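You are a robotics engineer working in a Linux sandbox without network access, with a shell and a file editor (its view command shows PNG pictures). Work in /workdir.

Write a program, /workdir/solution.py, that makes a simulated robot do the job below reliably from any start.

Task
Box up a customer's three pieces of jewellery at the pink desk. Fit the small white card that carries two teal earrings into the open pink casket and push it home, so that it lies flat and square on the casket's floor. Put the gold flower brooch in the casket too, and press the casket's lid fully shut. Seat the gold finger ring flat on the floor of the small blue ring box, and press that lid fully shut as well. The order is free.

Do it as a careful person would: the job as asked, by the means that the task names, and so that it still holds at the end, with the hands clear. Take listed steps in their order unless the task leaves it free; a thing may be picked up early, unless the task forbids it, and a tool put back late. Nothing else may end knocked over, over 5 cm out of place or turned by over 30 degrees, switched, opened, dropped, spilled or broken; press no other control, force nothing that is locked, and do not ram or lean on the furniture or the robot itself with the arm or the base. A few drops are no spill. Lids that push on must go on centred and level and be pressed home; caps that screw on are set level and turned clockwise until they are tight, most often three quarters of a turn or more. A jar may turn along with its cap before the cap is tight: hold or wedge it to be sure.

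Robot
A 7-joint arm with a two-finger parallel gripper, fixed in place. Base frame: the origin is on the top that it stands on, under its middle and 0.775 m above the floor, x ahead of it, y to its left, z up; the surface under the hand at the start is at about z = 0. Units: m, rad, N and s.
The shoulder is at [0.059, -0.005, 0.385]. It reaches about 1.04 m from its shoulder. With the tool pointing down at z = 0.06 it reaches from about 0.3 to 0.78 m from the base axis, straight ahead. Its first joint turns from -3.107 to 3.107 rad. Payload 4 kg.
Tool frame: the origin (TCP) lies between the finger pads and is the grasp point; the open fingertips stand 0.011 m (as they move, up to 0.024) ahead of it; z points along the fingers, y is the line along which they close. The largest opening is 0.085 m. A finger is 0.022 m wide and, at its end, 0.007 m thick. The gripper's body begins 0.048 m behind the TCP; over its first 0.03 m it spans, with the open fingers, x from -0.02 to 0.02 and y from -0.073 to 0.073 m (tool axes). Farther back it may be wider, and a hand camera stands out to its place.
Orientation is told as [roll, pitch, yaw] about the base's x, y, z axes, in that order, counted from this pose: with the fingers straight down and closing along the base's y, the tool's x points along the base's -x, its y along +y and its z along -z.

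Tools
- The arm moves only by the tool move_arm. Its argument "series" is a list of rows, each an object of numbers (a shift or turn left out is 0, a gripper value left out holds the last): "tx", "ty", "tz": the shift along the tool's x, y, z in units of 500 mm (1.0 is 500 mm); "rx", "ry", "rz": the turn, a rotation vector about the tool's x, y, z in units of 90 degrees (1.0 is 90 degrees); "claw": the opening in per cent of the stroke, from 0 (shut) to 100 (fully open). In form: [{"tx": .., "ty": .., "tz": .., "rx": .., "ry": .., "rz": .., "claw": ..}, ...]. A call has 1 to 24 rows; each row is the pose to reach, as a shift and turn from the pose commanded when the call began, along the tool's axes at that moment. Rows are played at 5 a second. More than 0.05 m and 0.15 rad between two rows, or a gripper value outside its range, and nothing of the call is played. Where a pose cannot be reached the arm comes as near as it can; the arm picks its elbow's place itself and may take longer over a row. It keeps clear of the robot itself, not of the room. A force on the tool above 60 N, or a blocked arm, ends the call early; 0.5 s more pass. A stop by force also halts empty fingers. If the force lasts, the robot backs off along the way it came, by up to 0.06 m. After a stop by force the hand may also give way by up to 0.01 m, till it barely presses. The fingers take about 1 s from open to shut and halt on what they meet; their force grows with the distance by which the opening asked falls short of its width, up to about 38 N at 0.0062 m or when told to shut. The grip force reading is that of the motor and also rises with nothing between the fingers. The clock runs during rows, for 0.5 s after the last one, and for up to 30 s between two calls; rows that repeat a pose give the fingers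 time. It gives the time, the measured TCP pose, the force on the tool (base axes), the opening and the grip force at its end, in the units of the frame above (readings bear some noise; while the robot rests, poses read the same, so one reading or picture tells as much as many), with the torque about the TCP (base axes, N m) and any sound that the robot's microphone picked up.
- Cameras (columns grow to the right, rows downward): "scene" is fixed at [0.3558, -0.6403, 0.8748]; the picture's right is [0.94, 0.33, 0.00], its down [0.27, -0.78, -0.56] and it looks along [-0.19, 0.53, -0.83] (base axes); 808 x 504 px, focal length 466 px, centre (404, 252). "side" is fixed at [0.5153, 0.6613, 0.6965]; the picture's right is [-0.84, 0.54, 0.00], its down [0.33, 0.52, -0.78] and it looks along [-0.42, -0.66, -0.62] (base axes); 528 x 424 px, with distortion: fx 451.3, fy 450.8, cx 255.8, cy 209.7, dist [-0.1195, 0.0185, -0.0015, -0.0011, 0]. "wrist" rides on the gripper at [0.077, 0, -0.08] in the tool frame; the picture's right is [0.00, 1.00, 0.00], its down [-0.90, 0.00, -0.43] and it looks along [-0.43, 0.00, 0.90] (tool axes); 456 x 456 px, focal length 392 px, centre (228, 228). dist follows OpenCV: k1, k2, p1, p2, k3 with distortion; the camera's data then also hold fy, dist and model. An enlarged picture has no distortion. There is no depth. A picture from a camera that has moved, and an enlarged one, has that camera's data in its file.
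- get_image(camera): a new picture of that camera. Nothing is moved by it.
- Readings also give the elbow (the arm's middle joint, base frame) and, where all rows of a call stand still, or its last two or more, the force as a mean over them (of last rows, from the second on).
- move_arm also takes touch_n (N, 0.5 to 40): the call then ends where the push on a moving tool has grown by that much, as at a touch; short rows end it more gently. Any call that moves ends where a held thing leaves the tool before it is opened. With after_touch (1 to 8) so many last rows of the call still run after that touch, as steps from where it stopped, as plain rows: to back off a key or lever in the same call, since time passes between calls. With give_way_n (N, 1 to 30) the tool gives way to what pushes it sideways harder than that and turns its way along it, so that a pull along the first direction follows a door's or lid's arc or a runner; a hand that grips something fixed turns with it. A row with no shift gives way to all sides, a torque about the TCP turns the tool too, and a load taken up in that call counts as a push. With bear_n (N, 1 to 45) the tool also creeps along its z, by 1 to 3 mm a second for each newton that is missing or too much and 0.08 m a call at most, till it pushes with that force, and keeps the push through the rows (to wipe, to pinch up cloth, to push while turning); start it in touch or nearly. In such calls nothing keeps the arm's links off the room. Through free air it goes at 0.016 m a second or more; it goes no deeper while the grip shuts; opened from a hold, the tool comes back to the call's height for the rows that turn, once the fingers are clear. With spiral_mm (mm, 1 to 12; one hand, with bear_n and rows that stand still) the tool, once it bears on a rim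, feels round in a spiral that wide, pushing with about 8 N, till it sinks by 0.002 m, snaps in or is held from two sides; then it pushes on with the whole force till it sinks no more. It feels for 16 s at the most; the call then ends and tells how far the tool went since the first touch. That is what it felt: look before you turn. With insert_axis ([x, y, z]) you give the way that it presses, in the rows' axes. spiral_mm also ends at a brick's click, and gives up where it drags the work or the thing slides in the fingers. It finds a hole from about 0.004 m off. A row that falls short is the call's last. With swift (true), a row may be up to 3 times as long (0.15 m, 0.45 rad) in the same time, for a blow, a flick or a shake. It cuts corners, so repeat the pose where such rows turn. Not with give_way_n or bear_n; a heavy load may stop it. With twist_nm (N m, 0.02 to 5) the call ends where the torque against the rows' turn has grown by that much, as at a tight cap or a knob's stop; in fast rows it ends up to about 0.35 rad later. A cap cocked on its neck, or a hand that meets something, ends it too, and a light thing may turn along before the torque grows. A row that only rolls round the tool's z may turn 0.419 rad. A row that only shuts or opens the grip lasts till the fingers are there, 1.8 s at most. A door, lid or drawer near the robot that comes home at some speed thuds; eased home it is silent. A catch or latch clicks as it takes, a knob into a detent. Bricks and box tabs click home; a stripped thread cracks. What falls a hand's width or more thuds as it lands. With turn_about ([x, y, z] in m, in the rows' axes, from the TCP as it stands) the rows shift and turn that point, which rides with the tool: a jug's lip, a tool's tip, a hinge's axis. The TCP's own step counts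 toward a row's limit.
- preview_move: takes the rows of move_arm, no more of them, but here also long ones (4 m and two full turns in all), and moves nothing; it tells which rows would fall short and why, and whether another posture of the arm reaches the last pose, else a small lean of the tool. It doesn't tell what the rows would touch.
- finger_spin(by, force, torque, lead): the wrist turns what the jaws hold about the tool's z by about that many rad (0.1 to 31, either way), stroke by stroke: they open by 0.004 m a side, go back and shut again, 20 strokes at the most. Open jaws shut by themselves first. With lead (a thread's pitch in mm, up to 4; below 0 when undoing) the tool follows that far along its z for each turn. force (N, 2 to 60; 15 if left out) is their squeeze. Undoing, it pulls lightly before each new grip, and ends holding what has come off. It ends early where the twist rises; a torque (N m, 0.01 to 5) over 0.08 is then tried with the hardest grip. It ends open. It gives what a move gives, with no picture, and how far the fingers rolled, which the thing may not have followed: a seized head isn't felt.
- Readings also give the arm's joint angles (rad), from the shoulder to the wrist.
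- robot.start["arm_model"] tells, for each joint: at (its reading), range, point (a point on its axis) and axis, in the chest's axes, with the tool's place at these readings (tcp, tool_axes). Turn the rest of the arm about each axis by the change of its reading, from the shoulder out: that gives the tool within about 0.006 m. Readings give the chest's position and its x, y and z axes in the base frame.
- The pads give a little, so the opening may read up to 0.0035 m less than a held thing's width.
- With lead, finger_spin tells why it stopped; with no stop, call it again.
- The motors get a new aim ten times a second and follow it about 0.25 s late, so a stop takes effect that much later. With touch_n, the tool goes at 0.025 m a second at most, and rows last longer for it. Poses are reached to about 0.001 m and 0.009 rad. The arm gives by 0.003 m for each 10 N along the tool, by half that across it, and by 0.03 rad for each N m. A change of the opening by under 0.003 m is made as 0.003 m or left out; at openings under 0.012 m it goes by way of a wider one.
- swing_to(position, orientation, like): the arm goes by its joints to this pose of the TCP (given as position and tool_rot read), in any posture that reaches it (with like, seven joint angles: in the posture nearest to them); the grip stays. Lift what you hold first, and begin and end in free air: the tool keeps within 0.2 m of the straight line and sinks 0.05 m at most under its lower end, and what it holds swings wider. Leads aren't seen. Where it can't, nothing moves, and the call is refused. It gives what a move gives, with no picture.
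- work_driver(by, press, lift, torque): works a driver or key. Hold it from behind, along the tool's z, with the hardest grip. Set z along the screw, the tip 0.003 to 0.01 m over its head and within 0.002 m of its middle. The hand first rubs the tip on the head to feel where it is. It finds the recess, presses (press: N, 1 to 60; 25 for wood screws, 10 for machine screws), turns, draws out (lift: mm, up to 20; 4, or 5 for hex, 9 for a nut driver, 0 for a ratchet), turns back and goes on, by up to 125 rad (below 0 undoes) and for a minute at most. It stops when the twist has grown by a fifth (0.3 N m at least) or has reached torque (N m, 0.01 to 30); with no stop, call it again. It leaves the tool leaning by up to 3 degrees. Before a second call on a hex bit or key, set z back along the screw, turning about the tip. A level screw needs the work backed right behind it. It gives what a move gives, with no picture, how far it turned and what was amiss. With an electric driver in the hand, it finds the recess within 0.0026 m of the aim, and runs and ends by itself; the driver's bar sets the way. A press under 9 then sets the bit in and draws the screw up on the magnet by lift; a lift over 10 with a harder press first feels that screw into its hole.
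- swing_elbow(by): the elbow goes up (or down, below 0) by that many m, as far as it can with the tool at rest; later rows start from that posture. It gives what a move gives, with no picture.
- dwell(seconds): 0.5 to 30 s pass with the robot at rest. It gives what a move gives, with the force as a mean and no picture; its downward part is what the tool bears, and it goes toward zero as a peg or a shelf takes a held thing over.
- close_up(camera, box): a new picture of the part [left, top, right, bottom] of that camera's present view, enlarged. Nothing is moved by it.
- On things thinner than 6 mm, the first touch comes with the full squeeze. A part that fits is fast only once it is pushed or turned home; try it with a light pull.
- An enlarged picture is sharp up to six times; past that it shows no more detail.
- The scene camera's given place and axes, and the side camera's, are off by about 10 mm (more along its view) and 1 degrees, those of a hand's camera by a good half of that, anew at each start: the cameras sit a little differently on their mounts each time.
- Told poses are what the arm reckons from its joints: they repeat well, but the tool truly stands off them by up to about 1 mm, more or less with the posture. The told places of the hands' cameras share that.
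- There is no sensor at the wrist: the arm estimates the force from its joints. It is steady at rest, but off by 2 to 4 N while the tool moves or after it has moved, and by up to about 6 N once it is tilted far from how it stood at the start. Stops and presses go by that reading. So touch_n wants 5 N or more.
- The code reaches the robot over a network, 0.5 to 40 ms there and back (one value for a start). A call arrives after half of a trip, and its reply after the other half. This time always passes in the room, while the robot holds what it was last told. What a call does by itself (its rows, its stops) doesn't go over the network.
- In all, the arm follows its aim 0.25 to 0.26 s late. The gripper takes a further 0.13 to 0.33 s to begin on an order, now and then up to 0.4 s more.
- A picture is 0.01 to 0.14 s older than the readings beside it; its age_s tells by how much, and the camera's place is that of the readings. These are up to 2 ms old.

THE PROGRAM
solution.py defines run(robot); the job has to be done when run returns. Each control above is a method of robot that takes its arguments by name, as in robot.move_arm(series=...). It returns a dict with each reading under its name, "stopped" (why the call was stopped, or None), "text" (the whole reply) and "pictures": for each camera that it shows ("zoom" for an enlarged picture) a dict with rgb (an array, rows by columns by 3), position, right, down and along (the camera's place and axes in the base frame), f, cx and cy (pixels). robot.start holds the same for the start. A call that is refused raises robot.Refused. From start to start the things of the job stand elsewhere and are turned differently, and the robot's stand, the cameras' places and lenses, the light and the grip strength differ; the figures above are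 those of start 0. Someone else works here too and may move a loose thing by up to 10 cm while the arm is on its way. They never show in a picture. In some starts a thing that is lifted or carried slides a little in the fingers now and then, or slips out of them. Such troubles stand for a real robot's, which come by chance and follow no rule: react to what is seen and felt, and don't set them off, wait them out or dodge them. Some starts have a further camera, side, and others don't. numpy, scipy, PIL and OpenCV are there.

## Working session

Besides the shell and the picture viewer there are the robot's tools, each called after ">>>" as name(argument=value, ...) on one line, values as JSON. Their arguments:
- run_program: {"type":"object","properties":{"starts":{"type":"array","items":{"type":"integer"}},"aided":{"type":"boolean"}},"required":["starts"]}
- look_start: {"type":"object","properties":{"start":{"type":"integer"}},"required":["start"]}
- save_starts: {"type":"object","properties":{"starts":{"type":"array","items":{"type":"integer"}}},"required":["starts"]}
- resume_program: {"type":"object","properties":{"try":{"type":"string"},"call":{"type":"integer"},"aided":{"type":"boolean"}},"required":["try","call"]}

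Start 0 reads:
time: 0.0
position: [0.476, -0.2624, 0.362]
tool_rot: [0.0, 0.0, 0.0]
ft_force: [0.0, 0.0, 0.0]
moment: [0.0, 0.0, 0.0]
gripper_width: 0.0853
grasp_force: 0.0
joint angles: [-0.276, 0.487, 0.468, 1.4, -0.22, 1.306, -2.388]
elbow: [0.25, -0.06, 0.755]
chest position: [-0.0001, 0.0, 0.3848]
chest axes: [[1.0, 0.0002, 0.0], [-0.0002, 1.0, 0.0], [0.0, 0.0, 1.0]]
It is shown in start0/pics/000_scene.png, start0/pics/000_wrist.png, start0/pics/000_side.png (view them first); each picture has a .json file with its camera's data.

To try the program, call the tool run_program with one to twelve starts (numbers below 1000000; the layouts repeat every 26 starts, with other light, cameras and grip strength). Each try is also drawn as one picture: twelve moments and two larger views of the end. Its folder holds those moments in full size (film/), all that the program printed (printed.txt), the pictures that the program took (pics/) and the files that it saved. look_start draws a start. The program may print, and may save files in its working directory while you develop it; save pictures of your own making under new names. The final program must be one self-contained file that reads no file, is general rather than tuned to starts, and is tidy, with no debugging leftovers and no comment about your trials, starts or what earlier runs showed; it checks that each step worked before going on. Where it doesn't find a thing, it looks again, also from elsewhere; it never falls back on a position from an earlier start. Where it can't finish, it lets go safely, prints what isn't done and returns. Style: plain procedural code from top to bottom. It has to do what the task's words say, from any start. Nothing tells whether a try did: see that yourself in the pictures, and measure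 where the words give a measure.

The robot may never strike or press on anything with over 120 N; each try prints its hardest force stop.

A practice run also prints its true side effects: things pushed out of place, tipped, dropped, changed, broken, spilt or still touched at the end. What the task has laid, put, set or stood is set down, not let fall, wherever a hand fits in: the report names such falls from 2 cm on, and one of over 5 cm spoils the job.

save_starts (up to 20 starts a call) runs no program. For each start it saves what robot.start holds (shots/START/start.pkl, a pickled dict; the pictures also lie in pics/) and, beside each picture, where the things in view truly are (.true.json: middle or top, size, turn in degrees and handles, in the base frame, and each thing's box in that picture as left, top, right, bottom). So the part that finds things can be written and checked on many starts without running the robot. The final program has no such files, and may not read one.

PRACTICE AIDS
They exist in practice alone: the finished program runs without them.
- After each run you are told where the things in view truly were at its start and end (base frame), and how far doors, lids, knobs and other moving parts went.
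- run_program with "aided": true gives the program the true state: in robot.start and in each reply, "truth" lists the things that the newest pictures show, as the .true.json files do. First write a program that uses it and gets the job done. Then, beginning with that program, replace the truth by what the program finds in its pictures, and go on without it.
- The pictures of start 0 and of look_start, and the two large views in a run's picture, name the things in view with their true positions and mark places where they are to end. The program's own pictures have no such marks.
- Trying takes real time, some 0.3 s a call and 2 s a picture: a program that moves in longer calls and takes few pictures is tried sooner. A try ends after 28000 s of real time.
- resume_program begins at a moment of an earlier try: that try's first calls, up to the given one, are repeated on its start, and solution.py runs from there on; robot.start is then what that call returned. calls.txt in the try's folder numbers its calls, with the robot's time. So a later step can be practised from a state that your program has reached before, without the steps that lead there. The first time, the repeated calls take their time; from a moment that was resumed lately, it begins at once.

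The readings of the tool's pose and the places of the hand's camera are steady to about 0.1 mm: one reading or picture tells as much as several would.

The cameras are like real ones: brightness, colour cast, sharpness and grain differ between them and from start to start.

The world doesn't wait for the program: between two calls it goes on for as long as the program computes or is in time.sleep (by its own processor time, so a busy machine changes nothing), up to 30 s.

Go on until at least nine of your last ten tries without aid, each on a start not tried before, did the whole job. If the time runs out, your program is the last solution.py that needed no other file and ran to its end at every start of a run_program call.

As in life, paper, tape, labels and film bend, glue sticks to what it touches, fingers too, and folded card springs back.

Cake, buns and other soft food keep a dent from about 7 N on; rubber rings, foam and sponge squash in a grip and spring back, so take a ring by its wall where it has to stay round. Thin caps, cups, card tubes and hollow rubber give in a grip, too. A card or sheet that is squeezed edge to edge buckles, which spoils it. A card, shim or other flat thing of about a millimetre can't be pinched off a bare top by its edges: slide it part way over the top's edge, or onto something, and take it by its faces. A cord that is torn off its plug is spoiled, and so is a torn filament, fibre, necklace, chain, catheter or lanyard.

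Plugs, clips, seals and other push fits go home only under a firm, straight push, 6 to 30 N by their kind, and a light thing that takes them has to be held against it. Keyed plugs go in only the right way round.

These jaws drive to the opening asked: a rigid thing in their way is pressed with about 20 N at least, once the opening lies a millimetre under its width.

```bash
cd /workdir; ls -laR . | head -50; cat start0/pics/*.json; nproc; free -g; python3 -V; pip list 2>/dev/null
```

```text
.:
total 16
drwxr-xr-x  4 agent agent 4096 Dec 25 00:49 .
drwxr-xr-x 22 root  root  4096 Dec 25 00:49 ..
drwxr-xr-x  2 agent agent 4096 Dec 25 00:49 pics
drwxr-xr-x  3 agent agent 4096 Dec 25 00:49 start0

./pics:
total 8
drwxr-xr-x 2 agent agent 4096 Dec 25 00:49 .
drwxr-xr-x 4 agent agent 4096 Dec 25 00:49 ..

./start0:
total 12
drwxr-xr-x 3 agent agent 4096 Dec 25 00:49 .
drwxr-xr-x 4 agent agent 4096 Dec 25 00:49 ..
drwxr-xr-x 2 agent agent 4096 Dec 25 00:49 pics

./start0/pics:
total 1376
drwxr-xr-x 2 agent agent   4096 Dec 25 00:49 .
drwxr-xr-x 3 agent agent   4096 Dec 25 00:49 ..
-rw-r--r-- 1 agent agent    197 Jan  1  1970 000_scene.json
-rw-r--r-- 1 agent agent 701531 Jan  1  1970 000_scene.png
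-rw-r--r-- 1 agent agent    276 Jan  1  1970 000_side.json
-rw-r--r-- 1 agent agent 349609 Jan  1  1970 000_side.png
-rw-r--r-- 1 agent agent    196 Jan  1  1970 000_wrist.json
-rw-r--r-- 1 agent agent 327902 Jan  1  1970 000_wrist.png
{"position": [0.3558, -0.6403, 0.8748], "right": [0.9436, 0.331, 0.0], "down": [0.2737, -0.7801, -0.5626], "along": [-0.1862, 0.5309, -0.8267], "f": 466.5, "cx": 404.0, "cy": 252.0, "age_s": 0.103}{"position": [0.5153, 0.6613, 0.6965], "right": [-0.8436, 0.537, 0.0], "down": [0.3334, 0.5237, -0.7839], "along": [-0.421, -0.6613, -0.6208], "f": 451.3, "cx": 255.8, "cy": 209.7, "fy": 450.8, "dist": [-0.1195, 0.0185, -0.0015, -0.0011, 0], "model": "radial", "age_s": 0.041}{"position": [0.3995, -0.263, 0.4415], "right": [0.0002, 1.0, -0.0006], "down": [0.9029, 0.0001, 0.4297], "along": [0.4297, -0.0006, -0.9029], "f": 391.7, "cx": 228.0, "cy": 228.0, "age_s": 0.024}2
               total        used        free      shared  buff/cache   available
Mem:               3           0           3           0           0           3
Swap:              0           0           0
Python 3.13.15
```

View /workdir/start0/pics/000_scene.png

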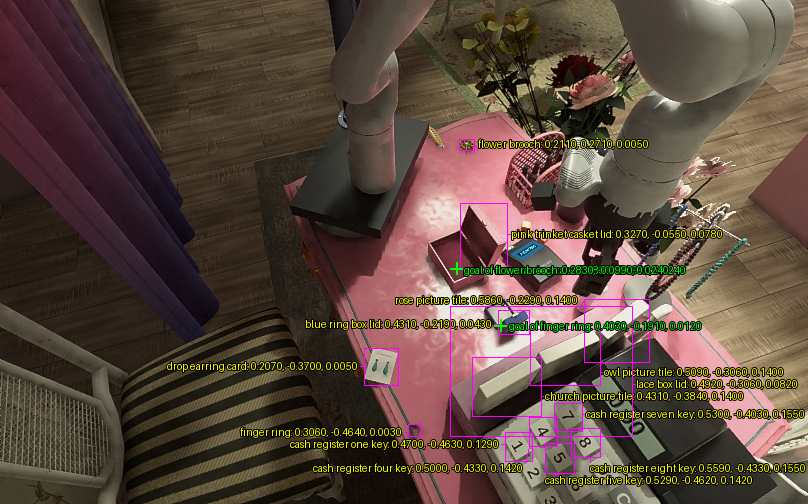

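View /workdir/start0/pics/000_wrist.png

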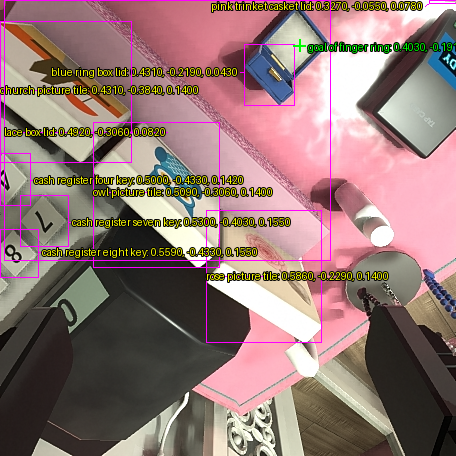

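View /workdir/start0/pics/000_side.png

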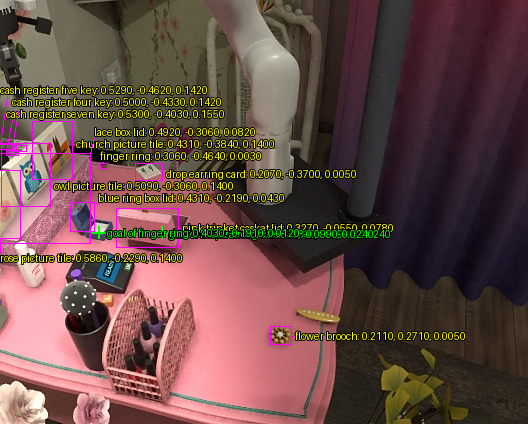

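>>> save_starts(starts=[0,1,2,3,4,5,6,7,8,9,10,11,12,13,14,15,16,17,18,19])

```text
shots/0: start.pkl, pics/000_scene.true.json, pics/000_wrist.true.json, pics/000_side.true.json
shots/1: start.pkl, pics/000_scene.true.json, pics/000_wrist.true.json, pics/000_side.true.json
shots/2: start.pkl, pics/000_scene.true.json, pics/000_wrist.true.json, pics/000_side.true.json
shots/3: start.pkl, pics/000_scene.true.json, pics/000_wrist.true.json, pics/000_side.true.json
shots/4: start.pkl, pics/000_scene.true.json, pics/000_wrist.true.json, pics/000_side.true.json
shots/5: start.pkl, pics/000_scene.true.json, pics/000_wrist.true.json, pics/000_side.true.json
shots/6: start.pkl, pics/000_scene.true.json, pics/000_wrist.true.json, pics/000_side.true.json
shots/7: start.pkl, pics/000_scene.true.json, pics/000_wrist.true.json, pics/000_side.true.json
shots/8: start.pkl, pics/000_scene.true.json, pics/000_wrist.true.json, pics/000_side.true.json
shots/9: start.pkl, pics/000_scene.true.json, pics/000_wrist.true.json, pics/000_side.true.json
shots/10: start.pkl, pics/000_scene.true.json, pics/000_wrist.true.json, pics/000_side.true.json
shots/11: start.pkl, pics/000_scene.true.json, pics/000_wrist.true.json, pics/000_side.true.json
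shots/12: start.pkl, pics/000_scene.true.json, pics/000_wrist.true.json, pics/000_side.true.json
shots/13: start.pkl, pics/000_scene.true.json, pics/000_wrist.true.json, pics/000_side.true.json
shots/14: start.pkl, pics/000_scene.true.json, pics/000_wrist.true.json, pics/000_side.true.json
shots/15: start.pkl, pics/000_scene.true.json, pics/000_wrist.true.json, pics/000_side.true.json
shots/16: start.pkl, pics/000_scene.true.json, pics/000_wrist.true.json, pics/000_side.true.json
shots/17: start.pkl, pics/000_scene.true.json, pics/000_wrist.true.json, pics/000_side.true.json
shots/18: start.pkl, pics/000_scene.true.json, pics/000_wrist.true.json, pics/000_side.true.json
shots/19: start.pkl, pics/000_scene.true.json, pics/000_wrist.true.json, pics/000_side.true.json
```

```bash
cd /workdir; ls shots shots/0 shots/0/pics; cat shots/0/pics/*.true.json; python3 -c "
import numpy, scipy, cv2, PIL
print(numpy.__version__, scipy.__version__, cv2.__version__, PIL.__version__)"; python3 -c "import torch"; python3 -c "import sklearn"; python3 -c "import matplotlib"; which gcc g++ cc
```

```text
shots:
0
1
10
11
12
13
14
15
16
17
18
19
2
3
4
5
6
7
8
9

shots/0:
pics
start.pkl

shots/0/pics:
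000_scene.json
000_scene.png
000_scene.true.json
000_side.json
000_side.png
000_side.true.json
000_wrist.json
000_wrist.png
000_wrist.true.json
{"time_s": 0.0, "things": [{"name": "drop earring card", "centre": [0.207, -0.37, 0.005], "size": [0.05, 0.065, 0.009], "yaw": 5.0, "tilt": 0, "foot_top_z": [0.0, 0.009], "box": [364, 348, 398, 385]}, {"name": "pink trinket casket", "top": [0.283, -0.099, 0.024], "size": [0.105, 0.07], "yaw": -45.0}, {"name": "flower brooch", "centre": [0.211, 0.271, 0.005], "size": [0.04, 0.04, 0.01], "yaw": 106.0, "tilt": 0, "foot_top_z": [0.0, 0.01], "box": [459, 139, 474, 150]}, {"name": "pink trinket casket lid", "centre": [0.327, -0.055, 0.078], "handles": [[0.323, -0.059, 0.121]], "moves": "turns", "axis": [-0.71, 0.71, 0.0], "pivot": [0.311, -0.071, 0.041], "now": 100.0, "shut_open": [0.0, 100.0], "box": [460, 203, 507, 268]}, {"name": "finger ring", "centre": [0.306, -0.464, 0.003], "size": [0.021, 0.024, 0.006], "yaw": -99.0, "tilt": 0, "foot_top_z": [0.0, 0.006], "box": [408, 424, 420, 436]}, {"name": "blue ring box", "top": [0.403, -0.191, 0.012], "size": [0.038, 0.038], "yaw": -135.0}, {"name": "blue ring box lid", "centre": [0.431, -0.219, 0.043], "handles": [[0.428, -0.215, 0.07]], "moves": "turns", "axis": [0.71, 0.71, 0.0], "pivot": [0.42, -0.208, 0.021], "now": 100.0, "shut_open": [0.0, 100.0], "box": [498, 310, 529, 334]}, {"name": "owl picture tile", "centre": [0.509, -0.306, 0.14], "size": [0.102, 0.022, 0.104], "yaw": -138.0, "tilt": 0, "foot_top_z": [0.088, 0.192], "box": [530, 329, 600, 385]}, {"name": "rose picture tile", "centre": [0.586, -0.229, 0.14], "size": [0.102, 0.022, 0.104], "yaw": -127.0, "tilt": 0, "foot_top_z": [0.088, 0.192], "box": [584, 299, 649, 362]}, {"name": "cash register seven key", "centre": [0.53,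 -0.403, 0.155], "handles": [[0.529, -0.404, 0.157]], "moves": "slides", "axis": [0.21, 0.21, -0.95], "now": -0.0, "shut_open": [0.0, 0.003], "box": [554, 403, 582, 431]}, {"name": "church picture tile", "centre": [0.431, -0.384, 0.14], "size": [0.102, 0.022, 0.104], "yaw": -133.0, "tilt": 0, "foot_top_z": [0.088, 0.192], "box": [472, 357, 541, 416]}, {"name": "cash register four key", "centre": [0.5, -0.433, 0.142], "handles": [[0.499, -0.433, 0.144]], "moves": "slides", "axis": [0.21, 0.21, -0.95], "now": -0.0, "shut_open": [0.0, 0.003], "box": [529, 417, 557, 446]}, {"name": "cash register eight key", "centre": [0.559, -0.433, 0.155], "handles": [[0.558, -0.433, 0.157]], "moves": "slides", "axis": [0.21, 0.21, -0.95], "now": -0.0, "shut_open": [0.0, 0.003], "box": [571, 428, 600, 457]}, {"name": "lace box lid", "centre": [0.492, -0.306, 0.082], "size": [0.333, 0.089, 0.012], "yaw": -133.0, "tilt": 0, "foot_top_z": [0.076, 0.088], "box": [450, 306, 632, 436]}, {"name": "cash register five key", "centre": [0.529, -0.462, 0.142], "handles": [[0.529, -0.463, 0.144]], "moves": "slides", "axis": [0.21, 0.21, -0.95], "now": -0.0, "shut_open": [0.0, 0.003], "box": [545, 443, 574, 473]}, {"name": "cash register one key", "centre": [0.47, -0.463, 0.129], "handles": [[0.47, -0.463, 0.131]], "moves": "slides", "axis": [0.21, 0.21, -0.95], "now": -0.0, "shut_open": [0.0, 0.003], "box": [505, 432, 532, 461]}]}{"time_s": 0.0, "things": [{"name": "drop earring card", "centre": [0.207, -0.37, 0.005], "size": [0.05, 0.065, 0.009], "yaw": 5.0, "tilt": 0, "foot_top_z": [0.0, 0.009], "box": [135, 163, 162, 180]}, {"name": "pink trinket casket", "top": [0.283, -0.099, 0.024], "size": [0.105, 0.07], "yaw": -45.0}, {"name": "flower brooch", "centre": [0.211, 0.271, 0.005], "size": [0.04, 0.04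, 0.01], "yaw": 106.0, "tilt": 0, "foot_top_z": [0.0, 0.01], "box": [270, 326, 291, 344]}, {"name": "pink trinket casket lid", "centre": [0.327, -0.055, 0.078], "handles": [[0.323, -0.059, 0.121]], "moves": "turns", "axis": [-0.71, 0.71, 0.0], "pivot": [0.311, -0.071, 0.041], "now": 100.0, "shut_open": [0.0, 100.0], "box": [116, 208, 178, 247]}, {"name": "finger ring", "centre": [0.306, -0.464, 0.003], "size": [0.021, 0.024, 0.006], "yaw": -99.0, "tilt": 0, "foot_top_z": [0.0, 0.006], "box": [100, 163, 107, 168]}, {"name": "blue ring box", "top": [0.403, -0.191, 0.012], "size": [0.038, 0.038], "yaw": -135.0}, {"name": "blue ring box lid", "centre": [0.431, -0.219, 0.043], "handles": [[0.428, -0.215, 0.07]], "moves": "turns", "axis": [0.71, 0.71, 0.0], "pivot": [0.42, -0.208, 0.021], "now": 100.0, "shut_open": [0.0, 100.0], "box": [70, 202, 94, 231]}, {"name": "owl picture tile", "centre": [0.509, -0.306, 0.14], "size": [0.102, 0.022, 0.104], "yaw": -138.0, "tilt": 0, "foot_top_z": [0.088, 0.192], "box": [1, 143, 50, 206]}, {"name": "rose picture tile", "centre": [0.586, -0.229, 0.14], "size": [0.102, 0.022, 0.104], "yaw": -127.0, "tilt": 0, "foot_top_z": [0.088, 0.192], "box": [-28, 170, 20, 238]}, {"name": "cash register seven key", "centre": [0.53, -0.403, 0.155], "handles": [[0.529, -0.404, 0.157]], "moves": "slides", "axis": [0.21, 0.21, -0.95], "now": -0.0, "shut_open": [0.0, 0.003], "box": [6, 150, 18, 155]}, {"name": "church picture tile", "centre": [0.431, -0.384, 0.14], "size": [0.102, 0.022, 0.104], "yaw": -133.0, "tilt": 0, "foot_top_z": [0.088, 0.192], "box": [32, 121, 72, 179]}, {"name": "cash register four key", "centre": [0.5, -0.433, 0.142], "handles": [[0.499, -0.433, 0.144]], "moves": "slides", "axis": [0.21, 0.21, -0.95], "now": -0.0, "shut_open": [0.0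, 0.003], "box": [12, 145, 26, 151]}, {"name": "cash register eight key", "centre": [0.559, -0.433, 0.155], "handles": [[0.558, -0.433, 0.157]], "moves": "slides", "axis": [0.21, 0.21, -0.95], "now": -0.0, "shut_open": [0.0, 0.003]}, {"name": "lace box lid", "centre": [0.492, -0.306, 0.082], "size": [0.333, 0.089, 0.012], "yaw": -133.0, "tilt": 0, "foot_top_z": [0.076, 0.088], "box": [-17, 153, 90, 243]}, {"name": "cash register five key", "centre": [0.529, -0.462, 0.142], "handles": [[0.529, -0.463, 0.144]], "moves": "slides", "axis": [0.21, 0.21, -0.95], "now": -0.0, "shut_open": [0.0, 0.003], "box": [-2, 144, 16, 149]}, {"name": "cash register one key", "centre": [0.47, -0.463, 0.129], "handles": [[0.47, -0.463, 0.131]], "moves": "slides", "axis": [0.21, 0.21, -0.95], "now": -0.0, "shut_open": [0.0, 0.003]}]}{"time_s": 0.0, "things": [{"name": "drop earring card", "centre": [0.207, -0.37, 0.005], "size": [0.05, 0.065, 0.009], "yaw": 5.0, "tilt": 0, "foot_top_z": [0.0, 0.009]}, {"name": "pink trinket casket", "top": [0.283, -0.099, 0.024], "size": [0.105, 0.07], "yaw": -45.0}, {"name": "flower brooch", "centre": [0.211, 0.271, 0.005], "size": [0.04, 0.04, 0.01], "yaw": 106.0, "tilt": 0, "foot_top_z": [0.0, 0.01]}, {"name": "pink trinket casket lid", "centre": [0.327, -0.055, 0.078], "handles": [[0.323, -0.059, 0.121]], "moves": "turns", "axis": [-0.71, 0.71, 0.0], "pivot": [0.311, -0.071, 0.041], "now": 100.0, "shut_open": [0.0, 100.0], "box": [429, 0, 456, 3]}, {"name": "finger ring", "centre": [0.306, -0.464, 0.003], "size": [0.021, 0.024, 0.006], "yaw": -99.0, "tilt": 0, "foot_top_z": [0.0, 0.006]}, {"name": "blue ring box", "top": [0.403, -0.191, 0.012], "size": [0.038, 0.038], "yaw": -135.0}, {"name": "blue ring box lid", "centre": [0.431, -0.219, 0.043], "handles":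 [[0.428, -0.215, 0.07]], "moves": "turns", "axis": [0.71, 0.71, 0.0], "pivot": [0.42, -0.208, 0.021], "now": 100.0, "shut_open": [0.0, 100.0], "box": [244, 44, 294, 105]}, {"name": "owl picture tile", "centre": [0.509, -0.306, 0.14], "size": [0.102, 0.022, 0.104], "yaw": -138.0, "tilt": 0, "foot_top_z": [0.088, 0.192], "box": [93, 122, 219, 267]}, {"name": "rose picture tile", "centre": [0.586, -0.229, 0.14], "size": [0.102, 0.022, 0.104], "yaw": -127.0, "tilt": 0, "foot_top_z": [0.088, 0.192], "box": [206, 210, 321, 342]}, {"name": "cash register seven key", "centre": [0.53, -0.403, 0.155], "handles": [[0.529, -0.404, 0.157]], "moves": "slides", "axis": [0.21, 0.21, -0.95], "now": -0.0, "shut_open": [0.0, 0.003], "box": [20, 195, 68, 246]}, {"name": "church picture tile", "centre": [0.431, -0.384, 0.14], "size": [0.102, 0.022, 0.104], "yaw": -133.0, "tilt": 0, "foot_top_z": [0.088, 0.192], "box": [0, 21, 131, 162]}, {"name": "cash register four key", "centre": [0.5, -0.433, 0.142], "handles": [[0.499, -0.433, 0.144]], "moves": "slides", "axis": [0.21, 0.21, -0.95], "now": -0.0, "shut_open": [0.0, 0.003], "box": [0, 153, 30, 205]}, {"name": "cash register eight key", "centre": [0.559, -0.433, 0.155], "handles": [[0.558, -0.433, 0.157]], "moves": "slides", "axis": [0.21, 0.21, -0.95], "now": -0.0, "shut_open": [0.0, 0.003], "box": [0, 229, 38, 277]}, {"name": "lace box lid", "centre": [0.492, -0.306, 0.082], "size": [0.333, 0.089, 0.012], "yaw": -133.0, "tilt": 0, "foot_top_z": [0.076, 0.088], "box": [4, 0, 330, 260]}, {"name": "cash register five key", "centre": [0.529, -0.462, 0.142], "handles": [[0.529, -0.463, 0.144]], "moves": "slides", "axis": [0.21, 0.21, -0.95], "now": -0.0, "shut_open": [0.0, 0.003]}, {"name": "cash register one key", "centre": [0.47, -0.463, 0.129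], "handles": [[0.47, -0.463, 0.131]], "moves": "slides", "axis": [0.21, 0.21, -0.95], "now": -0.0, "shut_open": [0.0, 0.003]}]}2.3.5 1.16.1 4.12.0 12.3.0Traceback (most recent call last):
  File "<string>", line 1, in <module>
    import torch
ModuleNotFoundError: No module named 'torch'
Traceback (most recent call last):
  File "<string>", line 1, in <module>
    import sklearn
ModuleNotFoundError: No module named 'sklearn'
Traceback (most recent call last):
  File "<string>", line 1, in <module>
    import matplotlib
ModuleNotFoundError: No module named 'matplotlib'
which: no gcc in (/usr/local/sbin:/usr/local/bin:/usr/sbin:/usr/bin:/sbin:/bin)
which: no g++ in (/usr/local/sbin:/usr/local/bin:/usr/sbin:/usr/bin:/sbin:/bin)
which: no cc in (/usr/local/sbin:/usr/local/bin:/usr/sbin:/usr/bin:/sbin:/bin)
```

>>> save_starts(starts=[20,21,22,23,24,25,26,27,28,29,30,31,32,33,34,35,36,37,38,39])

```text
shots/20: start.pkl, pics/000_scene.true.json, pics/000_wrist.true.json, pics/000_side.true.json
shots/21: start.pkl, pics/000_scene.true.json, pics/000_wrist.true.json, pics/000_side.true.json
shots/22: start.pkl, pics/000_scene.true.json, pics/000_wrist.true.json, pics/000_side.true.json
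shots/23: start.pkl, pics/000_scene.true.json, pics/000_wrist.true.json, pics/000_side.true.json
shots/24: start.pkl, pics/000_scene.true.json, pics/000_wrist.true.json, pics/000_side.true.json
shots/25: start.pkl, pics/000_scene.true.json, pics/000_wrist.true.json, pics/000_side.true.json
shots/26: start.pkl, pics/000_scene.true.json, pics/000_wrist.true.json, pics/000_side.true.json
shots/27: start.pkl, pics/000_scene.true.json, pics/000_wrist.true.json, pics/000_side.true.json
shots/28: start.pkl, pics/000_scene.true.json, pics/000_wrist.true.json, pics/000_side.true.json
shots/29: start.pkl, pics/000_scene.true.json, pics/000_wrist.true.json, pics/000_side.true.json
shots/30: start.pkl, pics/000_scene.true.json, pics/000_wrist.true.json, pics/000_side.true.json
shots/31: start.pkl, pics/000_scene.true.json, pics/000_wrist.true.json, pics/000_side.true.json
shots/32: start.pkl, pics/000_scene.true.json, pics/000_wrist.true.json, pics/000_side.true.json
shots/33: start.pkl, pics/000_scene.true.json, pics/000_wrist.true.json, pics/000_side.true.json
shots/34: start.pkl, pics/000_scene.true.json, pics/000_wrist.true.json, pics/000_side.true.json
shots/35: start.pkl, pics/000_scene.true.json, pics/000_wrist.true.json, pics/000_side.true.json
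shots/36: start.pkl, pics/000_scene.true.json, pics/000_wrist.true.json, pics/000_side.true.json
shots/37: start.pkl, pics/000_scene.true.json, pics/000_wrist.true.json, pics/000_side.true.json
shots/38: start.pkl, pics/000_scene.true.json, pics/000_wrist.true.json, pics/000_side.true.json
shots/39: start.pkl, pics/000_scene.true.json, pics/000_wrist.true.json, pics/000_side.true.json
```

```bash
cd /workdir; cat > summ.py <<'E'
import pickle, json, glob, os, numpy as np
np.set_printoptions(precision=3, suppress=True, linewidth=200)
s=pickle.load(open('shots/0/start.pkl','rb'))
for k,v in s.items():
    if k=='pictures':
        for c,p in v.items(): print(c,{a:(b if a!='rgb' else b.shape) for a,b in p.items()})
    else: print(k,repr(v))
for i in sorted(int(d) for d in os.listdir('shots')):
    s=pickle.load(open(f'shots/{i}/start.pkl','rb'))
    T={}
    for f in glob.glob(f'shots/{i}/pics/*.true.json'):
        for t in json.load(open(f))['things']: T[t['name']]=t
    o=f"{i:2d} {len(s['pictures'])} p{s['position']} "
    for n in ['drop earring card','flower brooch','finger ring','pink trinket casket','blue ring box']:
        t=T.get(n)
        if t: o+=f"| {n.split()[-1]} {t.get('centre',t.get('top'))} {t['yaw']} "
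    print(o)
E
python3 summ.py
```

```text
stopped None
text 'time: 0.0\nposition: [0.476, -0.2624, 0.362]\ntool_rot: [0.0, 0.0, 0.0]\nft_force: [0.0, 0.0, 0.0]\nmoment: [0.0, 0.0, 0.0]\ngripper_width: 0.0853\ngrasp_force: 0.0\njoint angles: [-0.276, 0.487, 0.468, 1.4, -0.22, 1.306, -2.388]\nelbow: [0.25, -0.06, 0.755]\nchest position: [-0.0001, 0.0, 0.3848]\nchest axes: [[1.0, 0.0002, 0.0], [-0.0002, 1.0, 0.0], [0.0, 0.0, 1.0]]'
time 0.0
position [0.476, -0.2624, 0.362]
tool_rot [0.0, 0.0, 0.0]
ft_force [0.0, 0.0, 0.0]
moment [0.0, 0.0, 0.0]
gripper_width 0.0853
grasp_force 0.0
joint angles [-0.276, 0.487, 0.468, 1.4, -0.22, 1.306, -2.388]
elbow [0.25, -0.06, 0.755]
chest position [-0.0001, 0.0, 0.3848]
chest axes [[1.0, 0.0002, 0.0], [-0.0002, 1.0, 0.0], [0.0, 0.0, 1.0]]
scene {'position': array([ 0.356, -0.64 ,  0.875]), 'right': array([0.944, 0.331, 0.   ]), 'down': array([ 0.274, -0.78 , -0.563]), 'along': array([-0.186,  0.531, -0.827]), 'f': 466.5, 'cx': 404.0, 'cy': 252.0, 'age_s': 0.103, 'rgb': (504, 808, 3)}
wrist {'position': array([ 0.4  , -0.263,  0.442]), 'right': array([ 0.   ,  1.   , -0.001]), 'down': array([0.903, 0.   , 0.43 ]), 'along': array([ 0.43 , -0.001, -0.903]), 'f': 391.7, 'cx': 228.0, 'cy': 228.0, 'age_s': 0.024, 'rgb': (456, 456, 3)}
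side {'position': array([0.515, 0.661, 0.697]), 'right': array([-0.844,  0.537,  0.   ]), 'down': array([ 0.333,  0.524, -0.784]), 'along': array([-0.421, -0.661, -0.621]), 'f': 451.3, 'cx': 255.8, 'cy': 209.7, 'fy': 450.8, 'dist': array([-0.119,  0.018, -0.002, -0.001,  0.   ]), 'model': 'radial', 'age_s': 0.041, 'rgb': (424, 528, 3)}
arm_model {'at': [-0.27559, 0.48712, 0.46705, 1.40045, -0.22026, 1.30586, -2.38778], 'range': [[-3.05433, 3.05433], [-2.19911, 2.19911], [-3.05433, 3.05433], [0.03491, 2.53073], [-3.05433, 3.05433], [-2.04204, 2.04204], [-3.05433, 3.05433]], 'point': [[0.06, 0.0, -0.1283], [0.0585, -0.0052, 0.0], [0.1516, -0.0381, 0.1859], [0.2503, -0.0601, 0.3705], [0.401, -0.193, 0.3145], [0.4757, -0.2628, 0.2868], [0.4758, -0.2626, 0.1193]], 'axis': [[0.0, 0.0, 1.0], [0.2721, 0.9623, 0.0], [-0.4505, 0.1274, -0.8837], [0.6259, 0.7509, -0.2108], [-0.7038, 0.6603, 0.2621], [0.6842, 0.7293, 0.0001], [0.0001, -0.0002, 1.0]], 'slides': [False, False, False, False, False, False, False], 'tcp': [0.4758, -0.2626, -0.0227], 'tool_axes': [[-1.0, -0.0004, 0.0001], [-0.0004, 1.0, 0.0002], [-0.0001, 0.0002, -1.0]]}
 0 3 p[0.476, -0.2624, 0.362] | card [0.207, -0.37, 0.005] 5.0 | brooch [0.211, 0.271, 0.005] 106.0 | ring [0.306, -0.464, 0.003] -99.0 | casket [0.283, -0.099, 0.024] -45.0 | box [0.403, -0.191, 0.012] -135.0 
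 1 3 p[-0.1683, -0.428, 0.2773] | card [-0.051, -0.179, 0.005] 20.0 | brooch [0.285, -0.185, 0.005] -177.0 | ring [0.023, -0.313, 0.003] 166.0 | casket [0.13, -0.27, 0.024] -90.0 | box [0.15, -0.42, 0.012] 180.0 
 2 3 p[0.3399, -0.3758, 0.2863] | card [0.229, -0.235, 0.005] 21.0 | brooch [0.332, 0.0, 0.005] 57.0 | ring [0.34, -0.339, 0.003] -164.0 | casket [0.283, -0.099, 0.024] -45.0 | box [0.403, -0.191, 0.012] -135.0 
 3 3 p[0.5045, -0.0667, 0.3527] | card [0.359, -0.484, 0.005] 120.0 | brooch [0.354, 0.028, 0.005] 19.0 | ring [0.311, -0.332, 0.003] 135.0 | casket [0.283, -0.099, 0.024] -45.0 | box [0.403, -0.191, 0.012] -135.0 
 4 3 p[-0.0587, -0.4565, 0.3373] | card [-0.002, -0.328, 0.005] -108.0 | brooch [0.172, 0.052, 0.005] 118.0 | ring [0.077, -0.391, 0.003] 172.0 | casket [0.13, -0.27, 0.024] -90.0 | box [0.15, -0.42, 0.012] 180.0 
 5 3 p[0.491, -0.2916, 0.2857] | card [0.226, -0.248, 0.005] -135.0 | brooch [0.238, 0.109, 0.005] 36.0 | ring [0.446, -0.231, 0.003] -58.0 | casket [0.283, -0.099, 0.024] -45.0 | box [0.403, -0.191, 0.012] -135.0 
 6 3 p[-0.0084, -0.4625, 0.3264] | card [0.021, -0.197, 0.005] 95.0 | brooch [0.186, -0.157, 0.005] 92.0 | ring [0.03, -0.253, 0.003] 24.0 | casket [0.13, -0.27, 0.024] -90.0 | box [0.15, -0.42, 0.012] 180.0 
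 7 3 p[0.3201, -0.2697, 0.3332] | card [0.023, -0.336, 0.005] -94.0 | brooch [0.214, 0.046, 0.005] 0.0 | ring [0.037, -0.259, 0.003] 18.0 | casket [0.13, -0.27, 0.024] -90.0 | box [0.15, -0.42, 0.012] 180.0 
 8 3 p[0.3179, -0.3659, 0.3526] | card [0.306, -0.458, 0.005] 167.0 | brooch [0.229, 0.034, 0.005] -40.0 | ring [0.221, -0.221, 0.003] -56.0 | casket [0.283, -0.099, 0.024] -45.0 | box [0.403, -0.191, 0.012] -135.0 
 9 3 p[0.5379, 0.0798, 0.2588] | card [0.149, -0.3, 0.005] -163.0 | brooch [0.356, 0.088, 0.005] -61.0 | ring [0.335, -0.467, 0.003] 56.0 | casket [0.283, -0.099, 0.024] -45.0 | box [0.403, -0.191, 0.012] -135.0 
10 3 p[0.5274, -0.1312, 0.2827] | card [0.316, -0.262, 0.005] 145.0 | brooch [0.294, 0.181, 0.005] 44.0 | ring [0.263, -0.226, 0.003] 102.0 | casket [0.283, -0.099, 0.024] -45.0 | box [0.403, -0.191, 0.012] -135.0 
11 3 p[0.2147, -0.3823, 0.3235] | card [0.281, -0.347, 0.005] 52.0 | brooch [0.271, 0.291, 0.005] -82.0 | ring [0.187, -0.218, 0.003] -121.0 | casket [0.283, -0.099, 0.024] -45.0 | box [0.403, -0.191, 0.012] -135.0 
12 3 p[0.5228, -0.1482, 0.2736] | card [0.248, -0.257, 0.005] -175.0 | brooch [0.152, 0.151, 0.005] -36.0 | ring [0.175, -0.233, 0.003] -131.0 | casket [0.283, -0.099, 0.024] -45.0 | box [0.403, -0.191, 0.012] -135.0 
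13 3 p[0.4543, 0.124, 0.2752] | card [0.326, -0.309, 0.005] 139.0 | brooch [0.177, -0.025, 0.005] -177.0 | ring [0.156, -0.223, 0.003] 115.0 | casket [0.283, -0.099, 0.024] -45.0 | box [0.403, -0.191, 0.012] -135.0 
14 3 p[0.4598, 0.0216, 0.3498] | card [0.226, -0.291, 0.005] -56.0 | brooch [0.162, -0.011, 0.005] 111.0 | ring [0.153, -0.271, 0.003] 53.0 | casket [0.283, -0.099, 0.024] -45.0 | box [0.403, -0.191, 0.012] -135.0 
15 3 p[-0.0847, -0.411, 0.2816] | card [-0.001, -0.259, 0.005] 126.0 | brooch [0.296, -0.197, 0.005] -148.0 | ring [0.155, -0.368, 0.003] 48.0 | casket [0.13, -0.27, 0.024] -90.0 | box [0.15, -0.42, 0.012] 180.0 
16 3 p[0.5101, 0.1874, 0.2926] | card [0.224, -0.378, 0.005] -30.0 | brooch [0.254, 0.313, 0.005] 164.0 | ring [0.262, -0.442, 0.003] 42.0 | casket [0.283, -0.099, 0.024] -45.0 | box [0.403, -0.191, 0.012] -135.0 
17 3 p[0.5263, 0.1349, 0.3326] | card [0.226, -0.285, 0.005] -95.0 | brooch [0.263, 0.25, 0.005] 77.0 | ring [0.365, -0.499, 0.003] -11.0 | casket [0.283, -0.099, 0.024] -45.0 | box [0.403, -0.191, 0.012] -135.0 
18 3 p[0.4478, -0.3068, 0.3586] | card [0.301, -0.44, 0.005] -144.0 | brooch [0.173, 0.049, 0.005] 111.0 | ring [0.185, -0.329, 0.003] 53.0 | casket [0.283, -0.099, 0.024] -45.0 | box [0.403, -0.191, 0.012] -135.0 
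19 3 p[0.4705, -0.2718, 0.3244] | card [0.222, -0.284, 0.005] 123.0 | brooch [0.255, 0.035, 0.005] -34.0 | ring [0.358, -0.161, 0.003] -154.0 | casket [0.283, -0.099, 0.024] -45.0 | box [0.403, -0.191, 0.012] -135.0 
20 3 p[0.5229, -0.1868, 0.3425] | card [0.345, -0.523, 0.005] -126.0 | brooch [0.22, 0.172, 0.005] -145.0 | ring [0.288, -0.209, 0.003] -122.0 | casket [0.283, -0.099, 0.024] -45.0 | box [0.403, -0.191, 0.012] -135.0 
21 3 p[0.5383, -0.0785, 0.3205] | card [0.199, -0.361, 0.005] -147.0 | brooch [0.288, 0.218, 0.005] -67.0 | ring [0.313, -0.269, 0.003] -165.0 | casket [0.283, -0.099, 0.024] -45.0 | box [0.403, -0.191, 0.012] -135.0 
22 3 p[0.2285, -0.3636, 0.3238] | card [0.005, -0.189, 0.005] -87.0 | brooch [0.234, -0.117, 0.005] 170.0 | ring [0.018, -0.326, 0.003] -45.0 | casket [0.13, -0.27, 0.024] -90.0 | box [0.15, -0.42, 0.012] 180.0 
23 3 p[0.0577, 0.5065, 0.3119] | card [0.33, 0.24, 0.005] -63.0 | brooch [-0.085, 0.239, 0.005] -40.0 | ring [0.139, 0.218, 0.003] -20.0 | casket [0.099, 0.283, 0.024] 45.0 | box [0.191, 0.403, 0.012] -45.0 
24 3 p[0.5639, 0.0566, 0.289] | card [0.148, -0.221, 0.005] 13.0 | brooch [0.199, 0.022, 0.005] -87.0 | ring [0.169, -0.356, 0.003] -140.0 | casket [0.283, -0.099, 0.024] -45.0 | box [0.403, -0.191, 0.012] -135.0 
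25 3 p[0.4663, -0.2783, 0.3621] | card [0.265, -0.237, 0.005] 113.0 | brooch [0.293, 0.243, 0.005] -130.0 | ring [0.417, -0.264, 0.003] 176.0 | casket [0.283, -0.099, 0.024] -45.0 | box [0.403, -0.191, 0.012] -135.0 
26 3 p[0.3794, -0.3815, 0.301] | card [0.207, -0.37, 0.005] 5.0 | brooch [0.211, 0.271, 0.005] 106.0 | ring [0.306, -0.464, 0.003] -99.0 | casket [0.283, -0.099, 0.024] -45.0 | box [0.403, -0.191, 0.012] -135.0 
27 3 p[-0.0622, -0.4767, 0.2979] | card [-0.051, -0.179, 0.005] 20.0 | brooch [0.285, -0.185, 0.005] -177.0 | ring [0.023, -0.313, 0.003] 166.0 | casket [0.13, -0.27, 0.024] -90.0 | box [0.15, -0.42, 0.012] 180.0 
28 3 p[0.376, -0.4322, 0.2743] | card [0.229, -0.235, 0.005] 21.0 | brooch [0.332, 0.0, 0.005] 57.0 | ring [0.34, -0.339, 0.003] -164.0 | casket [0.283, -0.099, 0.024] -45.0 | box [0.403, -0.191, 0.012] -135.0 
29 3 p[0.2272, -0.3807, 0.2733] | card [0.359, -0.484, 0.005] 120.0 | brooch [0.354, 0.028, 0.005] 19.0 | ring [0.311, -0.332, 0.003] 135.0 | casket [0.283, -0.099, 0.024] -45.0 | box [0.403, -0.191, 0.012] -135.0 
30 3 p[0.4608, -0.3218, 0.2658] | card [-0.002, -0.328, 0.005] -108.0 | brooch [0.172, 0.052, 0.005] 118.0 | ring [0.077, -0.391, 0.003] 172.0 | casket [0.13, -0.27, 0.024] -90.0 | box [0.15, -0.42, 0.012] 180.0 
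31 3 p[0.3836, -0.2926, 0.3623] | card [0.226, -0.248, 0.005] -135.0 | brooch [0.238, 0.109, 0.005] 36.0 | ring [0.446, -0.231, 0.003] -58.0 | casket [0.283, -0.099, 0.024] -45.0 | box [0.403, -0.191, 0.012] -135.0 
32 3 p[0.1748, -0.4569, 0.295] | card [0.021, -0.197, 0.005] 95.0 | brooch [0.186, -0.157, 0.005] 92.0 | ring [0.03, -0.253, 0.003] 24.0 | casket [0.13, -0.27, 0.024] -90.0 | box [0.15, -0.42, 0.012] 180.0 
33 3 p[0.2701, -0.4562, 0.2894] | card [0.023, -0.336, 0.005] -94.0 | brooch [0.214, 0.046, 0.005] 0.0 | ring [0.037, -0.259, 0.003] 18.0 | casket [0.13, -0.27, 0.024] -90.0 | box [0.15, -0.42, 0.012] 180.0 
34 3 p[0.3892, -0.3185, 0.263] | card [0.306, -0.458, 0.005] 167.0 | brooch [0.229, 0.034, 0.005] -40.0 | ring [0.221, -0.221, 0.003] -56.0 | casket [0.283, -0.099, 0.024] -45.0 | box [0.403, -0.191, 0.012] -135.0 
35 3 p[0.2496, -0.3863, 0.362] | card [0.149, -0.3, 0.005] -163.0 | brooch [0.356, 0.088, 0.005] -61.0 | ring [0.335, -0.467, 0.003] 56.0 | casket [0.283, -0.099, 0.024] -45.0 | box [0.403, -0.191, 0.012] -135.0 
36 3 p[0.1895, -0.3892, 0.301] | card [0.316, -0.262, 0.005] 145.0 | brooch [0.294, 0.181, 0.005] 44.0 | ring [0.263, -0.226, 0.003] 102.0 | casket [0.283, -0.099, 0.024] -45.0 | box [0.403, -0.191, 0.012] -135.0 
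37 3 p[0.4958, 0.0153, 0.3443] | card [0.281, -0.347, 0.005] 52.0 | brooch [0.271, 0.291, 0.005] -82.0 | ring [0.187, -0.218, 0.003] -121.0 | casket [0.283, -0.099, 0.024] -45.0 | box [0.403, -0.191, 0.012] -135.0 
38 3 p[0.5176, -0.0277, 0.2897] | card [0.248, -0.257, 0.005] -175.0 | brooch [0.152, 0.151, 0.005] -36.0 | ring [0.175, -0.233, 0.003] -131.0 | casket [0.283, -0.099, 0.024] -45.0 | box [0.403, -0.191, 0.012] -135.0 
39 3 p[0.5301, -0.1201, 0.3225] | card [0.326, -0.309, 0.005] 139.0 | brooch [0.177, -0.025, 0.005] -177.0 | ring [0.156, -0.223, 0.003] 115.0 | casket [0.283, -0.099, 0.024] -45.0 | box [0.403, -0.191, 0.012] -135.0 
```

```bash
cd /workdir; mkdir -p v; cat > mont.py <<'E'
import pickle,sys,numpy as np,cv2
def mont(ims,cols,path):
    h=max(i.shape[0] for i in ims); w=max(i.shape[1] for i in ims)
    rows=(len(ims)+cols-1)//cols
    M=np.zeros((rows*h,cols*w,3),np.uint8)
    for k,i in enumerate(ims):
        M[k//cols*h:k//cols*h+i.shape[0],k%cols*w:k%cols*w+i.shape[1]]=i
    cv2.imwrite(path,M[...,::-1])
if __name__=='__main__':
    cam=sys.argv[1]; ids=[int(a) for a in sys.argv[3:]]
    ims=[]
    for i in ids:
        im=pickle.load(open(f'shots/{i}/start.pkl','rb'))['pictures'][cam]['rgb'].copy()
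        cv2.putText(im,str(i),(5,25),0,0.9,(255,255,0),2); ims.append(im)
    mont(ims,2 if cam=='scene' else 3,sys.argv[2])
E
python3 mont.py scene v/a.png 0 1 2 3 4 23; python3 mont.py side v/b.png 0 1 2 3 4 23; python3 mont.py wrist v/c.png 0 1 2 3 4 23 9 10 11
```

```text
(no output)
```

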